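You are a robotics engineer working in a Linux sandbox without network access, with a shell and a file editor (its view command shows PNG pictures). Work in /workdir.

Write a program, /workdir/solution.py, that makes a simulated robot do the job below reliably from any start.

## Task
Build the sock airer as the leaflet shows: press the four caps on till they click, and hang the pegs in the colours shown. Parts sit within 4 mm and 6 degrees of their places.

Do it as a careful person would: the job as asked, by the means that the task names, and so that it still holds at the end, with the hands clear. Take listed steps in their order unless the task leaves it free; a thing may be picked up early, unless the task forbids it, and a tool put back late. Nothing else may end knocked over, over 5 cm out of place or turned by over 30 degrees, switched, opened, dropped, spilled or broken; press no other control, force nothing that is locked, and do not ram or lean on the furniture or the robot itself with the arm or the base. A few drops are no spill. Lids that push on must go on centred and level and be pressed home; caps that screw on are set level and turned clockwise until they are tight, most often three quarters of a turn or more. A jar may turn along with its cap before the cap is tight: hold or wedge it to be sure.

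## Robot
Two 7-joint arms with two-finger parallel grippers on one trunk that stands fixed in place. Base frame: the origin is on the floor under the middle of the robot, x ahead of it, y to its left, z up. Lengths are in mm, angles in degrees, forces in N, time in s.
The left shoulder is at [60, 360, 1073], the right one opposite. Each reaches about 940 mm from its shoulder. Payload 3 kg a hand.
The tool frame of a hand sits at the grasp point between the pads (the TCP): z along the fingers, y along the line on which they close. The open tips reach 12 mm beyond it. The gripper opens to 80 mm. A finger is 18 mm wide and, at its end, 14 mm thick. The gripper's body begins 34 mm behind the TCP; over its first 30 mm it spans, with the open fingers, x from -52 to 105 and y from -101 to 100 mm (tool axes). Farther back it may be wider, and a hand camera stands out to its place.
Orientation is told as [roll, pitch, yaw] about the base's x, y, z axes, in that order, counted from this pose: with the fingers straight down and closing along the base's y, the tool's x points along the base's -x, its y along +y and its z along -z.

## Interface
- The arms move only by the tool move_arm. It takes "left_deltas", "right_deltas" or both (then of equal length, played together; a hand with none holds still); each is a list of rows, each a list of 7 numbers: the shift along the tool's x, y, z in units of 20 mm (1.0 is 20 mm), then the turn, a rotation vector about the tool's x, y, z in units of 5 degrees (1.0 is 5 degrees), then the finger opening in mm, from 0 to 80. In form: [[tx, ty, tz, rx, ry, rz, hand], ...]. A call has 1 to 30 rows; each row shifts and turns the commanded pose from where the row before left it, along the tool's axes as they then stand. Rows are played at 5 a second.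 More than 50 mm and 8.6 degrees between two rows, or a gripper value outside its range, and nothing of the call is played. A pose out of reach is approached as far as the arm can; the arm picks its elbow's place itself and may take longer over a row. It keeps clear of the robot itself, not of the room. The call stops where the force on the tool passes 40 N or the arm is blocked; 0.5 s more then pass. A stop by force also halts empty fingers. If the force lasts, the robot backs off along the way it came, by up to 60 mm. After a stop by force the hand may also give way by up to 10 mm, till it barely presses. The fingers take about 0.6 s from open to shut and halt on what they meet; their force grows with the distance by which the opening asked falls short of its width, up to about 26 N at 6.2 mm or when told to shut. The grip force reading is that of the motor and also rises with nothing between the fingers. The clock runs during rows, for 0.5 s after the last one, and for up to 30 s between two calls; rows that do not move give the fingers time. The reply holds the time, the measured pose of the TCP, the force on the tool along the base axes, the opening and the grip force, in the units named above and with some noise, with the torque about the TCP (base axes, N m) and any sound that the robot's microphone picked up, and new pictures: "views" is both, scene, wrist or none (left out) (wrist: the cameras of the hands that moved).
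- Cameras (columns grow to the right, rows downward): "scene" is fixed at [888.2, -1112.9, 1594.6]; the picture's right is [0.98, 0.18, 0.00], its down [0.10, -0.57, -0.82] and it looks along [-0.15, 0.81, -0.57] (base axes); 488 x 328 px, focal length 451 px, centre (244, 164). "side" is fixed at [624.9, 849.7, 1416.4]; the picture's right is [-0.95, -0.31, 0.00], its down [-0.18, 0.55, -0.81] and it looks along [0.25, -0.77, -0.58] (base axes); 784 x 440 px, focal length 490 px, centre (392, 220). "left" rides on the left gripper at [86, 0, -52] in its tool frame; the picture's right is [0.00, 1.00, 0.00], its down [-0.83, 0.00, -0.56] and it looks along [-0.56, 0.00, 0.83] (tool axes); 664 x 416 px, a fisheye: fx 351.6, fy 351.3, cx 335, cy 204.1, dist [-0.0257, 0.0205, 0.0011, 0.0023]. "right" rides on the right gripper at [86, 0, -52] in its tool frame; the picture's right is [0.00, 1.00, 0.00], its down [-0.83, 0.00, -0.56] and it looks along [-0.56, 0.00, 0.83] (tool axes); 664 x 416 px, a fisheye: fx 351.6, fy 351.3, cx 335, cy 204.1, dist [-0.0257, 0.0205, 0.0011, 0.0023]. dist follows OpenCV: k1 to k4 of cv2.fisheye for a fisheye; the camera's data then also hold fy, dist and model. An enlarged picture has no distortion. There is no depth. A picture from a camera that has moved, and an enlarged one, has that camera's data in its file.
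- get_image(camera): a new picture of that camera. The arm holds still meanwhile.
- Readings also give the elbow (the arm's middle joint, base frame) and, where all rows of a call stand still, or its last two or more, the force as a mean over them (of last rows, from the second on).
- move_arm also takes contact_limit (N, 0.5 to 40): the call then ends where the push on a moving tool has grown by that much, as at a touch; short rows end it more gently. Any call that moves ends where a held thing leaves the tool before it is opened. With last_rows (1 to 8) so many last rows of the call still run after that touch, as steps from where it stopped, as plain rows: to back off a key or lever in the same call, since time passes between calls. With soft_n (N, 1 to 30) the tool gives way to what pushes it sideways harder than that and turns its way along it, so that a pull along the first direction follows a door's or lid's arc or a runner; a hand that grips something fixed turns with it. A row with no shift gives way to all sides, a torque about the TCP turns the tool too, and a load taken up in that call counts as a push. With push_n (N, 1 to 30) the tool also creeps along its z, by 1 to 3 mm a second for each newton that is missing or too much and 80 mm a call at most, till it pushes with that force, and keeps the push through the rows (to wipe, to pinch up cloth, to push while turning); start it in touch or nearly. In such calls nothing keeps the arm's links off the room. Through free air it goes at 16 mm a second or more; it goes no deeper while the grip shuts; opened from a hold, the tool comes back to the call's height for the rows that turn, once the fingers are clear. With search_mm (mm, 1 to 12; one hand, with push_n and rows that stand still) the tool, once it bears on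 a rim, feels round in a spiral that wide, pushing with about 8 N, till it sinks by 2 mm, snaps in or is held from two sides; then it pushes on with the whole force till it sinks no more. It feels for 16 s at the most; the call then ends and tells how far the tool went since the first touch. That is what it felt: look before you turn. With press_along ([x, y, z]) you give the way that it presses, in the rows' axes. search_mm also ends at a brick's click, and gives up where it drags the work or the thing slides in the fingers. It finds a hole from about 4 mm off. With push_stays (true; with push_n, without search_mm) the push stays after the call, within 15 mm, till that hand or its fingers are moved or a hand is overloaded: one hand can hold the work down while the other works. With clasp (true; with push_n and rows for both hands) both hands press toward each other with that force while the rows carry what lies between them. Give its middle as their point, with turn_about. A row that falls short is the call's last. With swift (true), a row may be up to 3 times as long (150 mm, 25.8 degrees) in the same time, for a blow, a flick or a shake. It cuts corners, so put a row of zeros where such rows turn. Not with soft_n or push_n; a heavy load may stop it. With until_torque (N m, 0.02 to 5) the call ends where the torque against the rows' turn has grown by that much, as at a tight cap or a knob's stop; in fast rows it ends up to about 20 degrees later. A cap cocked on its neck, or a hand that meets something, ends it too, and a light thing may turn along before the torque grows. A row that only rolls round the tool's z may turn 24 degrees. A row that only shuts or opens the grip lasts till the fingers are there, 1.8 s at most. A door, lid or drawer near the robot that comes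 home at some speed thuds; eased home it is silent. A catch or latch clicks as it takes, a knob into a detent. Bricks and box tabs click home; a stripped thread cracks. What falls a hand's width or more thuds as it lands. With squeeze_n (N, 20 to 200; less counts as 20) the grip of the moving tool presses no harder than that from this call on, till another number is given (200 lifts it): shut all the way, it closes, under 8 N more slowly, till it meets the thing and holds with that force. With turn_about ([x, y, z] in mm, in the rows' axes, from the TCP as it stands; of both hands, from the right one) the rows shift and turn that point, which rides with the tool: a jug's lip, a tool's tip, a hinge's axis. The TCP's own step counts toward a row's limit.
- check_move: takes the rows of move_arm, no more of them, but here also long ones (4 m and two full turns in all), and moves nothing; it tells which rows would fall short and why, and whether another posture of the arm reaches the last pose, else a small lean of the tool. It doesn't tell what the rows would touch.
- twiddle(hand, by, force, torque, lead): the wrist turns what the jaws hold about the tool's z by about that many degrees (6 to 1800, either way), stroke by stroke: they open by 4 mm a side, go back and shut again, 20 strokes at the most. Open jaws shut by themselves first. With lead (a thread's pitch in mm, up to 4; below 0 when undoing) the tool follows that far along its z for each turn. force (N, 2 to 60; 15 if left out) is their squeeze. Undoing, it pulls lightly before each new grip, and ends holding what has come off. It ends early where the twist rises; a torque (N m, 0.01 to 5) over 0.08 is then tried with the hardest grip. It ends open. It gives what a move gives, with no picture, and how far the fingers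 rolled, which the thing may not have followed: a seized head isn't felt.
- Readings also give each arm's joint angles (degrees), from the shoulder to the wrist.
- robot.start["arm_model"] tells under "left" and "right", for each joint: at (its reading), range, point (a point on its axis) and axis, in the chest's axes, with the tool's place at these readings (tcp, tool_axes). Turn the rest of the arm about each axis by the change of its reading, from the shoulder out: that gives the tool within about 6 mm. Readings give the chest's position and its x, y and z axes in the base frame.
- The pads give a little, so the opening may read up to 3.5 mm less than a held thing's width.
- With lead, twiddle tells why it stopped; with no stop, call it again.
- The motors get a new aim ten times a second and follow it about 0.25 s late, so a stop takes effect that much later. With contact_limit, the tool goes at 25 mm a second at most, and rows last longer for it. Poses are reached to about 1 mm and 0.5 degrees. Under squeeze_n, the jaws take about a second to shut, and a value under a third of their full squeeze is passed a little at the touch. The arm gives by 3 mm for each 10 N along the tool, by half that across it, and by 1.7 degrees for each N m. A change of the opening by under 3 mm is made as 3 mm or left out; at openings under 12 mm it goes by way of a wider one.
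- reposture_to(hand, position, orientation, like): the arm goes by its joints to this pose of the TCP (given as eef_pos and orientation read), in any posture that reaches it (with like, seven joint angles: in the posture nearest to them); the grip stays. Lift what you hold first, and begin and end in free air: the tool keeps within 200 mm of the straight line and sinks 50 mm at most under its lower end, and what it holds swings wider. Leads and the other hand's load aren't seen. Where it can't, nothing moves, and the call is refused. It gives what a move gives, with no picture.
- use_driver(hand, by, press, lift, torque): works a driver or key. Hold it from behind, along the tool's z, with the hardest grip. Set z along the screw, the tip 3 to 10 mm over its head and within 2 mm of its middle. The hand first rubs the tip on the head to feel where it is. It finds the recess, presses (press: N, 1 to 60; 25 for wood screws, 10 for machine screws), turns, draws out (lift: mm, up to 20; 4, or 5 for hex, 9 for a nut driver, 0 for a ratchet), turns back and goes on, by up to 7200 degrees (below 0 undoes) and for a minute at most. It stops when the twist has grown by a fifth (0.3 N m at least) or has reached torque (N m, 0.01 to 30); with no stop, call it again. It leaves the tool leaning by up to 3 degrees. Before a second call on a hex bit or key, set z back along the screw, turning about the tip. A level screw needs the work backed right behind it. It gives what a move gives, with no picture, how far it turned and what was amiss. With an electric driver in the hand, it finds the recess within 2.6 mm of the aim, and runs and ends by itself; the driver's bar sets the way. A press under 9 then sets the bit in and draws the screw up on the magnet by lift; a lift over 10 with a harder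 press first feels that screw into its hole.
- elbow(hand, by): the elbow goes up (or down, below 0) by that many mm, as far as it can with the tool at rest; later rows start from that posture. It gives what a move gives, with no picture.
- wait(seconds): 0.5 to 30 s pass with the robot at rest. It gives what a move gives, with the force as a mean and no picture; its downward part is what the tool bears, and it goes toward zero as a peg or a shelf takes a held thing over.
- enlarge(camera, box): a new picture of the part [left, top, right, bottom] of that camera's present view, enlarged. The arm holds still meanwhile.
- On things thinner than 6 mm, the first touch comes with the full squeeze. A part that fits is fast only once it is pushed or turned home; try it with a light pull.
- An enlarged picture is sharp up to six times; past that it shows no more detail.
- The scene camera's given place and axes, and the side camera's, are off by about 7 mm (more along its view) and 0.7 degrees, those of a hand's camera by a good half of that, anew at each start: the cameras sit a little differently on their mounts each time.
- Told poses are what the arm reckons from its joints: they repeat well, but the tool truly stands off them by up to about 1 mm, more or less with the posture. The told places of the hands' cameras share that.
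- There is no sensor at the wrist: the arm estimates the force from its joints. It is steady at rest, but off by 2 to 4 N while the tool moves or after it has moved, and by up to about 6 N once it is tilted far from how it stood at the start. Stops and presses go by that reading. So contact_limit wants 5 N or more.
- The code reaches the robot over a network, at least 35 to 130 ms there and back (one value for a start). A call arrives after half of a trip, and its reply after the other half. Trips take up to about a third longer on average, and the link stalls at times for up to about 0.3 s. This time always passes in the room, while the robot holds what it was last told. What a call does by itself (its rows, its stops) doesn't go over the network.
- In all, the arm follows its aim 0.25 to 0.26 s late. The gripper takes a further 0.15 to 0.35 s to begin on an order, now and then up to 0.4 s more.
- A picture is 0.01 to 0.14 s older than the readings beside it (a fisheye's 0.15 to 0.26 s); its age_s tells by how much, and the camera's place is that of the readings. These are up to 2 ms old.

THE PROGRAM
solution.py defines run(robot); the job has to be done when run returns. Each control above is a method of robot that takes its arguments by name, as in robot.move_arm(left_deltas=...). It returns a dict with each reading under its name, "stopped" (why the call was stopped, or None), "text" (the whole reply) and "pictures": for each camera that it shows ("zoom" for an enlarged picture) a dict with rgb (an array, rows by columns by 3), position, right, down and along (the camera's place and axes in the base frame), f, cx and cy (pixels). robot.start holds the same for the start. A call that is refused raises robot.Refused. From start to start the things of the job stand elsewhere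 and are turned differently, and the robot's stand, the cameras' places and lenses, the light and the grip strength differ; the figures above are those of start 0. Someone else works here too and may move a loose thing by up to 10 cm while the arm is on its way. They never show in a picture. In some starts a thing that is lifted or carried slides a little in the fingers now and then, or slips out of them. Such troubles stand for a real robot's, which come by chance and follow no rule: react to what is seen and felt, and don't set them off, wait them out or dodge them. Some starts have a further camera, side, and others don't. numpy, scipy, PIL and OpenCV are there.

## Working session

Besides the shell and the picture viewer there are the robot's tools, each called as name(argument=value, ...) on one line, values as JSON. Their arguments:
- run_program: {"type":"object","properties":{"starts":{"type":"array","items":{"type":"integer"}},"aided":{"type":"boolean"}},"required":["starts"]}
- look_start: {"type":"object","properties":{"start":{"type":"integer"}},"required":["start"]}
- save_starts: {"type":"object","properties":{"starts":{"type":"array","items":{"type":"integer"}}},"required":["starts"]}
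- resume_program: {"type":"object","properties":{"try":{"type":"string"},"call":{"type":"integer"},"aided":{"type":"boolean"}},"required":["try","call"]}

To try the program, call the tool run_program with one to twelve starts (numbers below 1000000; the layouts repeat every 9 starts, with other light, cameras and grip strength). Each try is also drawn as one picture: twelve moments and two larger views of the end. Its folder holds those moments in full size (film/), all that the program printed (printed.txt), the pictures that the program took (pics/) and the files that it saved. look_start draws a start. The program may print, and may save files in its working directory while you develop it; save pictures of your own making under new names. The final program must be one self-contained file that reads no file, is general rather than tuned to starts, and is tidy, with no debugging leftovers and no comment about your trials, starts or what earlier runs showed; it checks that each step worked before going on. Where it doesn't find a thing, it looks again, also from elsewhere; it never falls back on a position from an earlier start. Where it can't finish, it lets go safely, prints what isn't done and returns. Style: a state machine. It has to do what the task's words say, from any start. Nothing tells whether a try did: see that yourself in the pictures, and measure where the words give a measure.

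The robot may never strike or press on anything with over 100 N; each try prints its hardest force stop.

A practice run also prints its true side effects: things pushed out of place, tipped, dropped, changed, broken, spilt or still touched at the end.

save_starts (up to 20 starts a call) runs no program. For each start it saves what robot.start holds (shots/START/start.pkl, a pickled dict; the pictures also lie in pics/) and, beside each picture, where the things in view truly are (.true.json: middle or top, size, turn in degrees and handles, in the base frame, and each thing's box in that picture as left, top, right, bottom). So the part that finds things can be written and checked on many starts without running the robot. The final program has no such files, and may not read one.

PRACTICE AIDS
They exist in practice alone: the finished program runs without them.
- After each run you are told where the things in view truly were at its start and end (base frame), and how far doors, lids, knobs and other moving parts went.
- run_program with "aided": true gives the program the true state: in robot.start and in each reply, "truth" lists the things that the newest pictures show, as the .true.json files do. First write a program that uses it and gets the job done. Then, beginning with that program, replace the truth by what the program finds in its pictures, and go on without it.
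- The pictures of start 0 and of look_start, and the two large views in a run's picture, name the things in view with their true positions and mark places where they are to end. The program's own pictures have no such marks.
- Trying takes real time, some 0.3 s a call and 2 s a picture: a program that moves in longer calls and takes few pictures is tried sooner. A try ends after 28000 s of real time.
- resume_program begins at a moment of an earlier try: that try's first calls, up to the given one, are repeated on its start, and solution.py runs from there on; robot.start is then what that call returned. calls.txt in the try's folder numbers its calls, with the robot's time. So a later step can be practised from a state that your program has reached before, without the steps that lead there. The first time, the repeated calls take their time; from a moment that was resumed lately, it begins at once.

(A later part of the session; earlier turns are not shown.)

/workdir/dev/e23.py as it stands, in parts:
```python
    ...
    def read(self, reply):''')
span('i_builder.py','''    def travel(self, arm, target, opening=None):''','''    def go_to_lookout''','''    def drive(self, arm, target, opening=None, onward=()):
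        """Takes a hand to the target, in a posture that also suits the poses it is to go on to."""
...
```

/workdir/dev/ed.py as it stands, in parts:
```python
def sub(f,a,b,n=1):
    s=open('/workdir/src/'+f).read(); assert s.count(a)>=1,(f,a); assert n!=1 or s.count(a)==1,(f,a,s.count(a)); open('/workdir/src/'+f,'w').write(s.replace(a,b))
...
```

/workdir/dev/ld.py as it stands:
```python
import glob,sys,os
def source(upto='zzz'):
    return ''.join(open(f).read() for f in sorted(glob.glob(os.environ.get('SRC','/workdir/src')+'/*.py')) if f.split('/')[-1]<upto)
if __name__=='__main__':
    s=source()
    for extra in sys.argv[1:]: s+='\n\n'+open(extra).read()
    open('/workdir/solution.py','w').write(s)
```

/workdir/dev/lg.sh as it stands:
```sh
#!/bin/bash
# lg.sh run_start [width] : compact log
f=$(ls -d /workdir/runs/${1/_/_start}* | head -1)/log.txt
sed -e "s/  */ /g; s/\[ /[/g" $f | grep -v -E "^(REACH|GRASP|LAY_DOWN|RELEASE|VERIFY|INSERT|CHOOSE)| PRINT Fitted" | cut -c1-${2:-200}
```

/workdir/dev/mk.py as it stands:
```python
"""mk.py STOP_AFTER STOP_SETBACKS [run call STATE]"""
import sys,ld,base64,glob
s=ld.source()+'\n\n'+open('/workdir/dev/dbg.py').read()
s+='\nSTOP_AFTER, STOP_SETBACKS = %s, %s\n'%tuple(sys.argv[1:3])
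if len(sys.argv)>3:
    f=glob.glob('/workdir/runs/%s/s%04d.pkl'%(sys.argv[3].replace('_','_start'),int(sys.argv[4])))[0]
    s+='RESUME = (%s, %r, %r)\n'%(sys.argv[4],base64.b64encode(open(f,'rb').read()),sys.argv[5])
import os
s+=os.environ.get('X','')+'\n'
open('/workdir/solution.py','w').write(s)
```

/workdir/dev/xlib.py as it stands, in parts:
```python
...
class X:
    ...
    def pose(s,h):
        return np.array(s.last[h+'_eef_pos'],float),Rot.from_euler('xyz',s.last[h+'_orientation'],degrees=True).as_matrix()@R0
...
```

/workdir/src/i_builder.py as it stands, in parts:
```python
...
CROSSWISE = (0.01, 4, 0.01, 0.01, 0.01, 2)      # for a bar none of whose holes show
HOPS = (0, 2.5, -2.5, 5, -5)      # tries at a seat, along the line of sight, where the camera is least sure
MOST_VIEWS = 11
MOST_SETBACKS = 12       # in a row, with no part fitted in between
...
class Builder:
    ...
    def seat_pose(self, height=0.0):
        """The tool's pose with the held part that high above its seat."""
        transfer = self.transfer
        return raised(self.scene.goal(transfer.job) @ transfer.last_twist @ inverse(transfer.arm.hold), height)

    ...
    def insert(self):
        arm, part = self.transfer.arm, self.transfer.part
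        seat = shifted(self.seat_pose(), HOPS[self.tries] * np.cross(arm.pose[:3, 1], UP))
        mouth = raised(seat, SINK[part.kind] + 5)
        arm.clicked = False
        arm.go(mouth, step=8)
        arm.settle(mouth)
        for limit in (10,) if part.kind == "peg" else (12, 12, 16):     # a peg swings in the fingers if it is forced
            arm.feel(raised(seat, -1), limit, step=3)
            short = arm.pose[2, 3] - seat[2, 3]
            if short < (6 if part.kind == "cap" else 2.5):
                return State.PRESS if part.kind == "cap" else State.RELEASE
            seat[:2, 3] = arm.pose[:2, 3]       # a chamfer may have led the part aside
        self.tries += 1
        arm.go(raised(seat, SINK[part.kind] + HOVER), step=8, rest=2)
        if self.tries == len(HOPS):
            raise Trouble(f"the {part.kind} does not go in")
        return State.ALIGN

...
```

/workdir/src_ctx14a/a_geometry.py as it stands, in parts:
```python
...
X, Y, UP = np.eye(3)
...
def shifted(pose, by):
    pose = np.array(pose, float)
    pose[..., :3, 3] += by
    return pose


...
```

```bash
cd /workdir/dev; cat > /tmp/e.py <<'EOF'
from ed import *
sub('i_builder.py','''HOPS = (0, 2.5, -2.5, 5, -5)      # tries at a seat, along the line of sight, where the camera is least sure
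''','''HOPS = ((0, 0), (2.5, 0), (-2.5, 0), (0, 3), (0, -3), (5, 0), (-5, 0))     # tries at a seat: farther, and aside
''')
sub('i_builder.py','''        seat = shifted(self.seat_pose(), HOPS[self.tries] * np.cross(arm.pose[:3, 1], UP))
''','''        (farther, aside), side = HOPS[self.tries], arm.pose[:3, 1]
        seat = shifted(self.seat_pose(), farther * np.cross(side, UP) + aside * side)
''')
EOF
PYTHONPATH=.:$PYTHONPATH python3 /tmp/e.py; grep -n HOPS ../src/*.py dbg.py; ls ../runs/040_start603/s08*.pkl; python3 mk.py 99 6 040_603 883 ALIGN
```

```text
../src/i_builder.py:13:HOPS = ((0, 0), (2.5, 0), (-2.5, 0), (0, 3), (0, -3), (5, 0), (-5, 0))     # tries at a seat: farther, and aside
../src/i_builder.py:447:        (farther, aside), side = HOPS[self.tries], arm.pose[:3, 1]
../src/i_builder.py:461:        if self.tries == len(HOPS):
../runs/040_start603/s0829.pkl
../runs/040_start603/s0831.pkl
../runs/040_start603/s0834.pkl
../runs/040_start603/s0843.pkl
../runs/040_start603/s0860.pkl
../runs/040_start603/s0869.pkl
../runs/040_start603/s0872.pkl
../runs/040_start603/s0883.pkl
../runs/040_start603/s0891.pkl
../runs/040_start603/s0899.pkl
```

resume_program(try="040_start603", call=883, aided=true)

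```text
start 603: the program ran to its end; ended at 2008 s after 0 calls; force stops 0; side effects: airer peg3 is still touched; picture: runs/041_start603/film.png
truly, at the start (base frame, mm): teal airer base middle [836.0, 13.0, 758.0], turned -97.0 degrees; white airer leg middle [852.0, 216.0, 748.0], turned -84.0 degrees; white airer leg middle [830.0, 269.0, 748.0], turned -87.0 degrees; white airer leg middle [830.0, 310.0, 748.0], turned -90.0 degrees; white airer leg middle [849.0, 353.0, 748.0], turned -84.0 degrees; grey end rail middle [624.0, 291.0, 746.0], turned 3.0 degrees; wooden peg bar middle [619.0, -12.0, 746.0], turned -88.0 degrees; grey end rail middle [682.0, 244.0, 746.0], turned -7.0 degrees; wooden peg bar middle [681.0, -43.0, 746.0], turned -86.0 degrees; red dolly peg middle [826.0, -249.0, 786.0], turned -76.0 degrees; red dolly peg middle [790.0, -304.0, 786.0], turned -76.0 degrees; yellow dolly peg middle [769.0, -216.0, 786.0], turned -76.0 degrees; yellow dolly peg middle [848.0, -336.0, 786.0], turned -76.0 degrees; purple dolly peg middle [801.0, -347.0, 786.0], turned -76.0 degrees; purple dolly peg middle [815.0, -205.0, 786.0], turned -76.0 degrees; blue dolly peg middle [837.0, -292.0, 786.0], turned -76.0 degrees
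truly, at the end (base frame, mm): teal airer base middle [689.0, 10.0, 758.0], turned -91.0 degrees; white airer leg middle [760.0, -118.0, 852.0], turned 179.0 degrees; white airer leg middle [615.0, -117.0, 852.0], turned 179.0 degrees; white airer leg middle [617.0, 139.0, 852.0], turned 179.0 degrees; white airer leg middle [763.0, 138.0, 852.0], turned 179.0 degrees; grey end rail middle [690.0, 138.0, 926.0], turned 90.0 degrees; wooden peg bar middle [761.0, 10.0, 938.0], turned -90.0 degrees; grey end rail middle [687.0, -118.0, 926.0], turned 90.0 degrees; wooden peg bar middle [617.0, 12.0, 938.0], turned -91.0 degrees; red dolly peg middle [618.0, 87.0, 917.0], turned -59.0 degrees; red dolly peg middle [617.0, 36.0, 917.0], turned -150.0 degrees; yellow dolly peg middle [617.0, -13.0, 917.0], turned -32.0 degrees; yellow dolly peg middle [769.0, -456.0, 791.0], turned 57.0 degrees; purple dolly peg middle [762.0, 35.0, 917.0], turned 93.0 degrees; purple dolly peg middle [762.0, 84.0, 917.0], turned -60.0 degrees; blue dolly peg middle [761.0, -65.0, 917.0], turned -155.0 degrees
CRASH ution.py", line 3182, in g
    try: r = f(B)
             ~^^^
  File "solution.py", line 2891, in align
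    arm, part = self.transfer.arm, self.transfer.part
                ^^^^^^^^^^^^^^^^^
AttributeError: 'NoneType' object has no attribute 'arm'
```

```bash
cd /workdir/dev; X="Builder_setbacks=1" python3 mk.py 99 6 040_603 869 CHOOSE; grep -n "RESUME" -A14 dbg.py | head -60
```

```text
120:STOP_AFTER, STOP_SETBACKS, RESUME = 99, 99, None
121-def FIXUP(B):
122-    B.scene.__dict__.setdefault("clue", None); B.transfer = None; B.detours = 0
123-    for a in B.arms: a.__dict__.setdefault('span', 0); a.__dict__.setdefault('popped', False)
124-    B.planner.__dict__.setdefault('failed_picks', [])
125-    B.hauler = Hauler(B.scene, B.arms); B.__dict__.setdefault('stray', None); B.catch = None
126-    for j in B.scene.jobs: j.__dict__.setdefault('clicked', j.done); j.__dict__.setdefault('doubted', False)
127-    B.scene.block = [(p, h - (7, 7, 0) if h[:2].min() > 50 else h) for p, h in B.scene.block]
128-
129-def run(robot):
130-    global SPY
131-    SPY = Spy(robot)
132-    try:
133:        if RESUME:
134:            B = load_state(pickle.loads(base64.b64decode(RESUME[1]))); B.robot = SPY; SPY.n = RESUME[0]
135-            for a in B.arms: a.robot = SPY
136-            B.setbacks = 0
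137-            FIXUP(B)
138:            B.run(State[RESUME[2]])
139-        else:
140-            Builder(SPY).run()
141-    except Halt:
142-        print('halted at', SPY.n)
143-    except Exception:
144-        import traceback; log(traceback.format_exc()); _print('CRASH', traceback.format_exc()[-250:])
145-    import resource
146-    log('END t=%.0f calls %d cpu %.0f rss %d' % (SPY.t, SPY.n, time.process_time(), resource.getrusage(resource.RUSAGE_SELF).ru_maxrss / 1024))
147-
148-_swivel = Arm.swivel
149-def swivel(a, postures):
150-    q, p, t = a.joints, a.pose, SPY.t
151-    _swivel(a, postures)
152-    log('  SWIVEL', a.name, len(postures), p[:3, 3], q.round(), '->', a.joints.round(), 'off %.0f' % np.abs(a.joints - postures[-1]).max(), 'moved %.1f %.1f' % apart(p, a.pose), 'dt %.1f' % (SPY.t - t))
```

resume_program(try="040_start603", call=869, aided=true)

```text
start 603: the program ran to its end; ended at 2115 s after 54 calls; force stops 0; side effects: none; picture: runs/042_start603/film.png
truly, at the start (base frame, mm): teal airer base middle [836.0, 13.0, 758.0], turned -97.0 degrees; white airer leg middle [852.0, 216.0, 748.0], turned -84.0 degrees; white airer leg middle [830.0, 269.0, 748.0], turned -87.0 degrees; white airer leg middle [830.0, 310.0, 748.0], turned -90.0 degrees; white airer leg middle [849.0, 353.0, 748.0], turned -84.0 degrees; grey end rail middle [624.0, 291.0, 746.0], turned 3.0 degrees; wooden peg bar middle [619.0, -12.0, 746.0], turned -88.0 degrees; grey end rail middle [682.0, 244.0, 746.0], turned -7.0 degrees; wooden peg bar middle [681.0, -43.0, 746.0], turned -86.0 degrees; red dolly peg middle [826.0, -249.0, 786.0], turned -76.0 degrees; red dolly peg middle [790.0, -304.0, 786.0], turned -76.0 degrees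; yellow dolly peg middle [769.0, -216.0, 786.0], turned -76.0 degrees; yellow dolly peg middle [848.0, -336.0, 786.0], turned -76.0 degrees; purple dolly peg middle [801.0, -347.0, 786.0], turned -76.0 degrees; purple dolly peg middle [815.0, -205.0, 786.0], turned -76.0 degrees; blue dolly peg middle [837.0, -292.0, 786.0], turned -76.0 degrees
truly, at the end (base frame, mm): teal airer base middle [689.0, 10.0, 758.0], turned -91.0 degrees; white airer leg middle [760.0, -118.0, 852.0], turned 179.0 degrees; white airer leg middle [615.0, -117.0, 852.0], turned 179.0 degrees; white airer leg middle [617.0, 139.0, 852.0], turned 179.0 degrees; white airer leg middle [763.0, 138.0, 852.0], turned 179.0 degrees; grey end rail middle [690.0, 138.0, 926.0], turned 90.0 degrees; wooden peg bar middle [761.0, 10.0, 938.0], turned -90.0 degrees; grey end rail middle [687.0, -118.0, 926.0], turned 90.0 degrees; wooden peg bar middle [617.0, 11.0, 938.0], turned -91.0 degrees; red dolly peg middle [618.0, 87.0, 917.0], turned -59.0 degrees; red dolly peg middle [617.0, 36.0, 917.0], turned -150.0 degrees; yellow dolly peg middle [617.0, -14.0, 917.0], turned -32.0 degrees; yellow dolly peg middle [617.0, -64.0, 917.0], turned -136.0 degrees; purple dolly peg middle [762.0, 35.0, 917.0], turned 93.0 degrees; purple dolly peg middle [762.0, 84.0, 917.0], turned -60.0 degrees; blue dolly peg middle [761.0, -65.0, 917.0], turned -155.0 degrees
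#874 Setback in REACH: the peg is not where it was
The airer is built.
```

```bash
cd /workdir/dev; ./lg.sh 042_603 170 | head -50; cat /tmp/sb_new.txt | tail -n +25 > /tmp/a; tail -n +25 /tmp/sb_old.txt > /tmp/b; diff <(sed 's/ [0-9]*s / /' /tmp/a) <(sed 's/ [0-9]*s / /' /tmp/b) | head -120
```

```text
 PLAN right peg (735,-436) y-30 l-26 -> yellow peg 4 of the near bar (608,-63) y179 l59 m53 o32/32 cpu 1s
SIGHT_SEAT #869 t=0
 fit #872 bar 0.86/284 e1.0 moved [0.2 -0.6 0. ] [-0. -0. 0.3] err [-0.6 -0.8 0. ]
 fit #874 peg 0.60/53 e0.7 moved [1.2 0.1 -0. ] [-0. -0. -0.2] err [2.2 -2.2 0.2]
 TROUBLE the peg is not where it was
 PRINT Setback in REACH: the peg is not where it was
RECOVER #874 t=1992
LOOK_ROUND #874 t=1992
TAKE_STOCK #883 t=2008
 STOCK {'peg': 1} base [686.7 7.7] -1 cpu 6
 FALLEN peg yellow [771.3 -457.4 748.2] axis [-86. 51. 6.] 
 PLAN right peg (761,-451) y149 l36 -> SPOT (764,-445) y120 l36 m55 o32/32 cpu 2s
 fit #886 peg 0.86/122 e0.8 moved [-1.6 2.9 0. ] [0. 0. 1.] err [-0.3 0.5 0.2]
 #888 t=2029 r 8.0 [759.8, -449.2, 759.7] F [-2.9, 0.8, 0.0] w 32.3 
 #889 t=2030 r [759.8, -449.1, 759.7] F [-1.9, -0.7, -0.3] w 10.5 
 #892 t=2037 r 8.0 [764.2, -445.5, 759.5] F [-2.1, 0.2, 0.7] w 10.5 
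LOOK_ROUND #894 t=2040
TAKE_STOCK #903 t=2057
 STOCK {'peg': 1} base [686.4 8.3] -1 cpu 6
 FALLEN peg yellow [770.9 -457.1 748.2] axis [-49. 87. 6.] 
 PLAN right peg (750,-421) y-60 l-26 -> yellow peg 4 of the near bar (609,-63) y179 l59 m53 o32/32 cpu 1s
SIGHT_SEAT #903 t=2057
 fit #906 bar 0.85/286 e1.0 moved [-0.3 -0.2 0. ] [-0. -0. -0.2] err [-0.6 -0.9 0. ]
 fit #908 peg 0.72/53 e0.8 moved [0.6 -1.2 -0. ] [-0. -0. 0.1] err [1.5 -3.3 0.2]
 #910 t=2081 r 8.0 [751.2, -422.1, 757.8] F [-1.9, 0.7, -0.7] w 32.1 
 #911 t=2082 r [751.0, -422.5, 756.9] F [-2.0, 2.1, -2.3] w 18.5 
ALIGN #912 t=2083
 !! #915 yellow dolly peg is at [616.0, -64.0, 1004.0] model [615.7 -64. 1001.4] HELD
 load #915 peg best 0.91 slid [1.5 -0.1 -1.7] [0.1 0. 0. ] err [-1. 0.2 -0.4] cpu 0.0
 #917 t=2099 r 10 [609.8, -63.9, 957.1] F [0.8, -1.8, 2.0] w 18.5 
 fit #920 peg 0.90/41 e0.7 moved [0.4 0.1 -1.7] [0.3 0.6 -0. ] err [-1.8 0.3 -0.7]
INSPECT #920 t=2102
 fit #922 cap 1.00/19 e1.0 moved [1.7 -1.2 1.3] [-0.1 -0.1 0. ] 
 fit #922 cap 1.00/18 e1.0 moved [0.4 -1. 1.2] [-0. -0. 0.] 
 fit #922 cap 1.00/28 e1.0 moved [1.9 -0.3 0.1] [-0.1 -0.2 0. ] 
 fit #922 cap 1.00/25 e1.0 moved [0.9 -0.9 0.2] [-0.1 -0.2 -0. ] 
 fit #922 peg 0.91/34 e0.9 moved [1.1 -1.8 0.9] [-0.3 0.5 -0. ] err [-0.1 -0.2 1.9]
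 fit #922 peg 0.97/36 e0.9 moved [1. -1. -0.] [-0.3 0.8 0. ] err [-0.4 -0.5 1. ]
 fit #922 peg 1.00/36 e1.0 moved [1.6 -0.5 0.7] [0. -0.5 0. ] 
 fit #922 peg 1.00/36 e1.0 moved [1.2 -0.9 0.5] [-0.5 -0.7 -0. ] err [0.5 -0.3 1.5]
 fit #922 peg 0.62/24 e0.5 moved [1.6 -0.4 0.1] [0.6 1.6 0. ] err [-0.8 -1.3 1.1]
 fit #922 peg 0.88/26 e0.9 moved [2.4 0.3 -3.4] [0.3 1.3 0. ] err [0.7 0.4 -2.4]
 fit #922 peg 0.62/26 e0.5 moved [0.9 0.1 -1. ] [-0.2 0.9 -0. ] err [-1. 0.2 -0. ]
 fit #922 peg 0.80/25 e0.8 moved [1.5 -0.3 -0.7] [0.2 1.6 -0. ] err [-0.7 -0.2 0.3]
FINISH #922 t=2110
 PRINT The airer is built.
END t=2115 calls 923 cpu 21 rss 316
1c1
< 030_311 20 v4 b0.82 c0.76 l0.83 p0.75 r0.91  
---
> 030_311 20 v4 b0.82 c0.76 l0.83 p0.74 r0.91  clue [peg* [ -77 -395   55] e21 m0.74]
12,13c12,13
< 033_402 754 v4 p0.79  clue [peg* [ -38 -170   19] e2 m0.91] [peg [ -61 -245    8] e2 m0.79] [peg* [-47  22  14] e1 m0.87]
< 033_402 760 v7 p0.81  clue [peg* [ -39 -171   18] e2 m0.90] [peg [ -62 -247    8] e2 m0.81] [peg* [-48  19  14] e0 m0.94]
---
> 033_402 754 v4 p0.77  clue [peg* [ -38 -170   19] e2 m0.91] [peg [ -61 -245    8] e2 m0.77] [peg* [-47  22  14] e1 m0.87]
> 033_402 760 v7 p0.79  clue [peg* [ -39 -171   18] e2 m0.90] [peg [ -62 -247    8] e2 m0.79] [peg* [-48  19  14] e0 m0.94]
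22c22
< 033_404 586 v4 p0.79 MISS [('peg', 'blue')] clue
---
> 033_404 586 v4 p0.65  clue [peg* [ 173 -275   85] e25 m0.65]
30,31c30,31
< 033_408 136 v4 b0.69 c0.74 l0.63 p0.81 r0.89  clue [leg* [111 360  73] e78 m0.63]
< 033_408 142 v7 b0.69 c0.74 l0.77 p0.81 r0.87  clue [leg* [146 310  23] e1 m0.80]
---
> 033_408 136 v4 b0.69 c0.74 l0.60 p0.81 r0.89  clue [leg* [103 352  84] e84 m0.60]
> 033_408 142 v7 b0.69 c0.74 l0.71 p0.81 r0.87  clue [leg* [146 310  23] e1 m0.80]
34c34
< 033_409 106 v4 b0.72 c0.80 l0.70 p0.81 r0.91  
---
> 033_409 106 v4 b0.72 c0.80 l0.65 p0.81 r0.91  
38c38
< 033_409 152 v4 b0.70 c0.82 l0.69 p0.82 r0.91  
---
> 033_409 152 v4 b0.70 c0.82 l0.64 p0.82 r0.91  
40c40
< 033_410 381 v4 c0.76 p0.74 MISS [('cap', 'teal')] 
---
> 033_410 381 v4 c0.76 p0.67 MISS [('cap', 'teal')] 
44,45c44,45
< 033_410 479 v4 c0.00 p0.74  clue [cap* [-85  84  16] e-1 m0.00]
< 033_410 491 v7 c0.00 p0.74  clue [cap* [-85  84  16] e-1 m0.00]
---
> 033_410 479 v4 c0.00 p0.66  clue [cap* [-85  84  16] e-1 m0.00]
> 033_410 491 v7 c0.00 p0.74  clue [peg* [ 156 -403   49] e20 m0.75] [cap* [-85  84  16] e-1 m0.00]
```

```bash
cd /workdir; cp -r src src_ctx15a; cd dev; python3 ld.py; cd ..; awk 'length>120 {print FILENAME": "FNR": "length}' src/*.py; python3 -m pyflakes solution.py 2>&1 | head; cat src/a_geometry.py src/e_arm.py
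```

```text
src/c_shapes.py: 246: 125
src/f_finding.py: 150: 126
src/f_finding.py: 177: 126
src/g_scene.py: 163: 125
src/g_scene.py: 175: 124
src/g_scene.py: 223: 122
src/h_planning.py: 75: 124
src/h_planning.py: 489: 121
src/hh_hauling.py: 92: 121
src/hi_fishing.py: 149: 123
src/i_builder.py: 490: 123
python3.13: No module named pyflakes
"""Builds the sock airer that the leaflet shows.

The job runs as a state machine (class Builder).  Lengths are in mm, angles in
degrees, poses are 4 x 4 matrices in the robot's base frame.
"""
import itertools
from collections import Counter
from contextlib import contextmanager, suppress
from dataclasses import dataclass, field, replace
from enum import Enum, auto

import cv2
import numpy as np
from scipy.spatial.transform import Rotation

# --------------------------------------------------------------------------
# Geometry
# --------------------------------------------------------------------------

X, Y, UP = np.eye(3)
FINGERS_DOWN = np.diag([-1.0, 1.0, -1.0])


class Trouble(Exception):
    """A step did not work out; the state machine looks again and retries."""


def unit(v):
    v = np.asarray(v, float)
    return v / np.maximum(np.linalg.norm(v, axis=-1, keepdims=True), 1e-9)


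def turn(axis, degrees):
    return Rotation.from_rotvec(np.radians(degrees) * np.asarray(axis, float)).as_matrix()


def pose_of(position=(0, 0, 0), axes=np.eye(3)):
    pose = np.eye(4)
    pose[:3, :3], pose[:3, 3] = axes, position
    return pose


def flat_pose(x, y, z, yaw):
    return pose_of((x, y, z), turn(UP, yaw))


def shifted(pose, by):
    pose = np.array(pose, float)
    pose[..., :3, 3] += by
    return pose


def raised(pose, by):
    return shifted(pose, by * UP)


def inverse(pose):
    return np.linalg.inv(pose)


def place(pose, points):
    return np.asarray(points, float) @ pose[:3, :3].T + pose[:3, 3]


def heading(vector):
    return np.degrees(np.arctan2(vector[1], vector[0]))


def direction(degrees):
    return turn(UP, degrees) @ X


def wrapped(degrees, period=360.0):
    return (degrees + period / 2) % period - period / 2


def angle_between(a, b):
    return np.degrees(np.arccos(np.clip(unit(a) @ unit(b), -1, 1)))


def apart(a, b):
    """Distance and angle between two poses."""
    angle = Rotation.from_matrix(a[:3, :3].T @ b[:3, :3]).magnitude()
    return np.linalg.norm(a[:3, 3] - b[:3, 3]), np.degrees(angle)


def aligning(a, b):
    """The shortest rotation that takes direction a to direction b."""
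    axis = np.cross(a, b)
    if np.linalg.norm(axis) < 1e-6:
        axis = np.cross(a, X if abs(unit(a)[0]) < 0.9 else Y)
    return turn(unit(axis), angle_between(a, b))


def hand_axes(yaw, lean=0.0):
    """Tool axes: straight down, turned by yaw, then leant so that the camera rises."""
    return turn(UP, yaw) @ turn(Y, lean) @ FINGERS_DOWN


def grid(*ranges):
    return np.array(list(itertools.product(*ranges)), float)


class Boxes:
    """A set of oriented boxes, for clearances and lines of sight."""
    FAR = 110.0

    def __init__(self, items):
        self.poses = np.array([pose for pose, _ in items]).reshape(-1, 4, 4)
        self.halves = np.array([half for _, half in items], float).reshape(-1, 3)
        self.spans = np.einsum("nab,nb->na", np.abs(self.poses[:, :3, :3]), self.halves)

    def distance(self, points):
        """Signed distance from each point to the nearest box, up to FAR."""
        points = np.asarray(points, np.float32)
        flat = points.reshape(-1, 3)
        nearest = np.full(len(flat), self.FAR, np.float32)
        low, high = flat.min(0, initial=1e9) - self.FAR, flat.max(0, initial=-1e9) + self.FAR
        near = np.all((self.poses[:, :3, 3] + self.spans > low) & (self.poses[:, :3, 3] - self.spans < high), axis=1)
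        for pose, half in zip(self.poses[near].astype(np.float32), self.halves[near].astype(np.float32)):
            a, b, c = (np.abs((flat - pose[:3, 3]) @ pose[:3, :3]) - half).T
            outside = np.sqrt(np.maximum(a, 0) ** 2 + np.maximum(b, 0) ** 2 + np.maximum(c, 0) ** 2)
            nearest = np.minimum(nearest, outside + np.minimum(np.maximum(np.maximum(a, b), c), 0))
        return nearest.reshape(points.shape[:-1])

    def first_hit(self, eye, rays, margin=0.0):
        """How far each ray runs from the eye before it meets a box."""
        nearest = np.full(len(rays), 1e4)
        for pose, half in zip(self.poses, self.halves + margin):
            start, ray = (eye - pose[:3, 3]) @ pose[:3, :3], rays @ pose[:3, :3] + 1e-12
            a, b = (-half - start) / ray, (half - start) / ray
            enter, leave = np.minimum(a, b).max(1), np.maximum(a, b).min(1)
            nearest = np.where((enter < leave) & (leave > 0), np.minimum(enter, nearest), nearest)
        return nearest

    def hide(self, eye, points, margin=0.0):
        """Which points have a box between them and the eye."""
        return self.first_hit(eye, unit(points - eye), margin) < np.linalg.norm(points - eye, axis=1) - 1.5 * margin


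def box(xs, ys, zs):
    """An axis-parallel box as (pose, half sizes)."""
    spans = np.array([xs, ys, zs], float)
    return pose_of(spans.mean(1)), np.abs(spans[:, 1] - spans[:, 0]) / 2


def widened(items, by):
    return [(pose, half + by) for pose, half in items]


def placed_boxes(pose, items):
    return [(pose @ local, half) for local, half in items]


# --------------------------------------------------------------------------
# Driving an arm
# --------------------------------------------------------------------------

ROW_SHIFT, ROW_TURN, MOST_ROWS = 42.0, 8.0, 30
IN_HAND = (4, 0.4, 4, 0.7, 6, 0.7)      # the freedom of a held part, in the tool's axes
SLIDES = sorted(grid((0, -6, 6), (0, 6), (0, -8, 8, -18, 18)), key=np.linalg.norm)
LENGTHWISE = {"leg": range(-72, 49, 6), "rail": range(-102, 103, 6), "bar": range(-144, 145, 6)}       # longer slides
FACING_CAMERA = turn(Y, -59)            # axes in the tool's frame whose z runs from the camera to the TCP


def between(start, end, share):
    change = Rotation.from_matrix(start[:3, :3].T @ end[:3, :3]).as_rotvec()
    return pose_of(start[:3, 3] + share * (end[:3, 3] - start[:3, 3]),
                   start[:3, :3] @ Rotation.from_rotvec(share * change).as_matrix())


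def paced(path, step, turning=ROW_TURN):
    """Cuts a path into rows of at most that step, which start and end gently."""
    spans = [max(shift / step, angle / turning, 1e-6) for shift, angle in map(apart, path, path[1:])]
    run = np.r_[0, np.cumsum(spans)]
    speeds = np.ones(max(1, int(np.ceil(run[-1]))))
    if step > 15:
        speeds = np.r_[0.5, speeds[1:], 0.6, 0.25]
    poses = []
    for at in np.cumsum(speeds) / speeds.sum() * run[-1]:
        k = min(np.searchsorted(run, at), len(spans)) - 1
        poses.append(between(path[k], path[k + 1], (at - run[k]) / spans[k]))
    return poses


def picture_pose(picture):
    axes = np.c_[picture["right"], picture["down"], picture["along"]]
    return pose_of(picture["position"], Rotation.from_matrix(axes).as_matrix())


def swung_to_tip(view, colour, pose, jaws):
    """Swings a held peg about the line of the jaws till its tip lies where its colour ends.

    Also tells whether the tip shows beside the head; None if it ought to, and does not.
    """
    head = place(pose, (PEG_NECK + PEG_LENGTH) / 2 * UP)
    tip = pose[:3, 3] + 2.5 * unit(np.cross(pose[:3, 2], jaws)) + np.outer(np.linspace(-4, 4, 9), jaws)
    swings = np.linspace(-30, 30, 241)
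    tips = np.array([head + (tip - head) @ turn(jaws, swing).T for swing in swings])
    beside = np.cross(head - view.eye, unit(tips[:, 4] - view.eye)) @ jaws
    coloured = likeness(view.sample(view.pixels(tips), view.tone_image(0.7)), colour).max(1)
    end = np.argmax(np.cumsum(np.where(beside > 0, coloured, 1) - PEG_FADE[colour]))
    if beside[end] < 13.5:
        return pose, False if beside[swings == 0] < 16 else None
    swing = swings[end] * min(1, abs(swings[end]) / 4)       # a slight swing is mostly blur
    return pose_of(head, turn(jaws, swing)) @ pose_of(-head) @ pose, True


class Arm:
    """One arm with its hand and the camera on it."""

    def __init__(self, robot, name):
        self.robot, self.name, self.side = robot, name, 1 if name == "left" else -1
        chest = pose_of(robot.start["chest position"], np.array(robot.start["chest axes"]).T)
        self.kinematics = Kinematics(robot.start["arm_model"][name], chest, -self.side)
        self.clicked = self.popped = False
        self.read(robot.start)
        self.asked = self.opening
        picture = robot.start["pictures"].get(name) or self.snap()
        self.mount = inverse(self.pose) @ picture_pose(picture)         # the camera, as told
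        self.mount_error, self.calibrated = np.eye(4), False
        self.table_tone = np.zeros(3)
        self.load, self.hold, self.span = None, None, 0.0               # a held part, its place and width in the hand

    @property
    def parking(self):
        return pose_of((430, self.side * 480, 1080), hand_axes(0))

    @property
    def parked(self):
        return apart(self.pose, self.parking)[0] < 30

    @property
    def held(self):
        return place(self.hold, self.load.shape.skin) if self.load else None

    def read(self, reply):
        name = self.name
        axes = Rotation.from_euler("xyz", reply[name + "_orientation"], degrees=True).as_matrix()
        self.pose = pose_of(reply[name + "_eef_pos"], axes @ FINGERS_DOWN)
        self.joints = np.array(reply[name + "_joint angles"], float)
        self.opening = reply[name + "_grip_width"]
        heard = str(reply.get("heard"))
        self.clicked |= "click" in heard or "snap" in heard
        self.popped |= "pop" in heard
        return reply

    def follow(self, path, step=ROW_SHIFT, rest=0, opening=None, turning=ROW_TURN, **options):
        """Plays a path from the present pose, then sets the fingers and rests; gives the last reply."""
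        poses = [self.pose] + paced([self.pose] + list(path), step, turning)
        rows = []
        for before, after in zip(poses, poses[1:]):
            change = inverse(before) @ after
            turning = Rotation.from_matrix(change[:3, :3]).as_rotvec(degrees=True)
            rows.append([*change[:3, 3] / 20, *turning / 5, self.still_row()[6]])
        self.asked = self.asked if opening is None else opening
        return self.play(rows + [self.still_row()] * rest, **options)

    def still_row(self):
        return [0.0] * 6 + [float(np.clip(self.asked, 0, 80))]

    def play(self, rows, **options):
        for chunk in np.array_split(np.array(rows), -(-len(rows) // MOST_ROWS)):
            reply = self.read(self.robot.move_arm(**{self.name + "_deltas": chunk.tolist()}, **options))
            if reply["stopped"]:
                break
        if self.load:
            self.load.pose = self.pose @ self.hold
        return reply

    def go(self, *path, step=ROW_SHIFT, rest=0, opening=None):
        """A move through free air, which has to arrive."""
        stopped = self.follow(path, step, rest, opening)["stopped"]
        self.check_load()
        shift, angle = apart(self.pose, path[-1])
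        if stopped or shift > 20 or angle > 5:
            raise Trouble(f"the {self.name} arm did not arrive: {stopped or 'out of reach'}")

    def swivel(self, postures):
        """Swings the elbow through these postures, with the tool staying where it is."""
        angles = Rotation.from_matrix(self.pose[:3, :3] @ FINGERS_DOWN).as_euler("xyz", degrees=True)
        here = dict(hand=self.name, position=self.pose[:3, 3].tolist(), orientation=angles.tolist())
        with suppress(self.robot.Refused):
            for posture in postures:
                self.read(self.robot.reposture_to(**here, like=posture.tolist()))

    def settle(self, pose, tolerance=0.5):
        for _ in range(3):
            shift, angle = apart(self.pose, pose)
            if shift < tolerance and angle < tolerance:
                break
            self.go(pose, step=10)

    def feel(self, pose, limit=8.0, step=5.0):
        """Moves slowly till there or till something pushes back; gives the reply."""
        reply = self.follow([pose], step, contact_limit=limit)
        self.check_load()
        return reply

    def thread(self, way, limit):
        """Feels along a winding way, on from its nearest pose; tells whether it got to the end."""
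        nearest = np.argmin([np.dot(apart(self.pose, pose), (1, 3)) for pose in way])
        self.follow(way[nearest:], step=5, turning=2, contact_limit=limit)
        return apart(self.pose, way[-1])[0] < 4

    def press(self, limits):
        """Presses straight down, harder each time, till something clicks."""
        for limit in limits:
            if not self.clicked:
                self.feel(raised(self.pose, -40), limit, step=1.5)

    def grip(self, opening, rest=1):
        self.asked = opening
        return self.play([self.still_row()] * rest)

    def holds(self, width):
        return width - 4.5 < self.opening < width + 1.5

    def still_holds(self):
        return self.opening > 0.4 * self.span

    def check_load(self):
        if self.load and not self.still_holds():
            raise Trouble(f"the {self.load.kind} has slipped from the {self.name} hand")

    def snap(self):
        return self.robot.get_image(camera=self.name)["pictures"][self.name]

    def view_of(self, picture):
        told = pose_of(place(self.pose, self.mount[:3, 3]), picture_pose(picture)[:3, :3])
        camera = self.pose @ self.mount_error @ inverse(self.pose) @ told
        return View(picture, camera, self.table_tone, placed_boxes(self.pose, hand_boxes(self.opening)))

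    def look(self):
        view = self.view_of(self.snap())
        self.check_load()
        return view

    def enlarge(self, corners):
        reply = self.robot.enlarge(camera=self.name, box=[int(v) for v in corners])
        return self.view_of(reply["pictures"]["zoom"])

    def calibrate(self):
        """Finds how the camera really sits, from pictures of the fingers at two openings."""
        sights = []
        for opening in (30, 80):
            self.grip(opening, rest=3)
            sights.append((View(self.snap(), self.mount, np.zeros(3)), finger_shape(self.opening)))
        frame, eye = self.mount[:3, :3], self.mount[:3, 3]
        fits = [fit_shape(sights, None, pose_of(frame @ guess), (2.5, 2.5, 4, 0.25, 0.25, 0.25), 3, frame, eye)
                for guess in grid((0, -3, 3), (0, -3, 3), (0, -5, 5))]
        best = max(fits, key=lambda fit: fit.support)
        self.calibrated = best.good(0.6)
        if self.calibrated:
            self.mount_error = inverse(best.pose)

    def fit_load(self, view, guess, blockers):
        load, axes, tcp = self.load, self.pose[:3, :3], self.pose[:3, 3]
        if load.kind != "peg":
            return fit_shape([(view, load.shape)], load.colour, guess, IN_HAND, 4, axes, tcp, blockers)
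        # A peg points away from the camera, so its edges tell little of its swing and its distance.
        swung, shows = swung_to_tip(view, load.colour, guess, axes[:, 1])
        if shows is None:
            return Fit(guess)
        slack = (4, 0.4, 0.05 if shows else 4, 0.7, 0.01, 0.7)
        fit = fit_shape([(view, load.shape)], load.colour, swung, slack, 4, axes @ FACING_CAMERA, tcp, blockers)
        return replace(fit, pose=swung_to_tip(view, load.colour, fit.pose, axes[:, 1])[0])

    def find_load(self, view, blockers):
        """Sees how the held part really sits between the fingers; small slides are the likelier."""
        load, found = self.load, []
        for dx, dz, swing in SLIDES:
            fit = self.fit_load(view, self.pose @ pose_of((dx, 0, dz), turn(Y, swing)) @ self.hold, blockers)
            shift, angle = apart(fit.pose @ inverse(self.hold), self.pose)
            found.append((fit.support * fit.good(0) - min(0.03 * shift + 0.015 * angle, 0.2), fit))
            if found[-1][0] > 0.8:
                break
        _, best = max(found, key=lambda item: item[0])
        if load.kind in LENGTHWISE and best.firm[0] < 0.2:       # no end shows where it should
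            way = -best.pose[:3, load.shape.axis]
            fits = {by: self.fit_load(view, shifted(best.pose, by * way), blockers) for by in LENGTHWISE[load.kind]}
            sunk = 1e-3 * (load.kind == "leg")       # a leg's foot may be out of sight in its socket
            best = fits[max(fits, key=lambda by: fits[by].support + sunk * by)]
        if not best.good(0.45):
            load.askew = True
            raise Trouble(f"the {load.kind} sits badly in the {self.name} hand")
        load.pose, self.hold = best.pose, inverse(self.pose) @ best.pose
```

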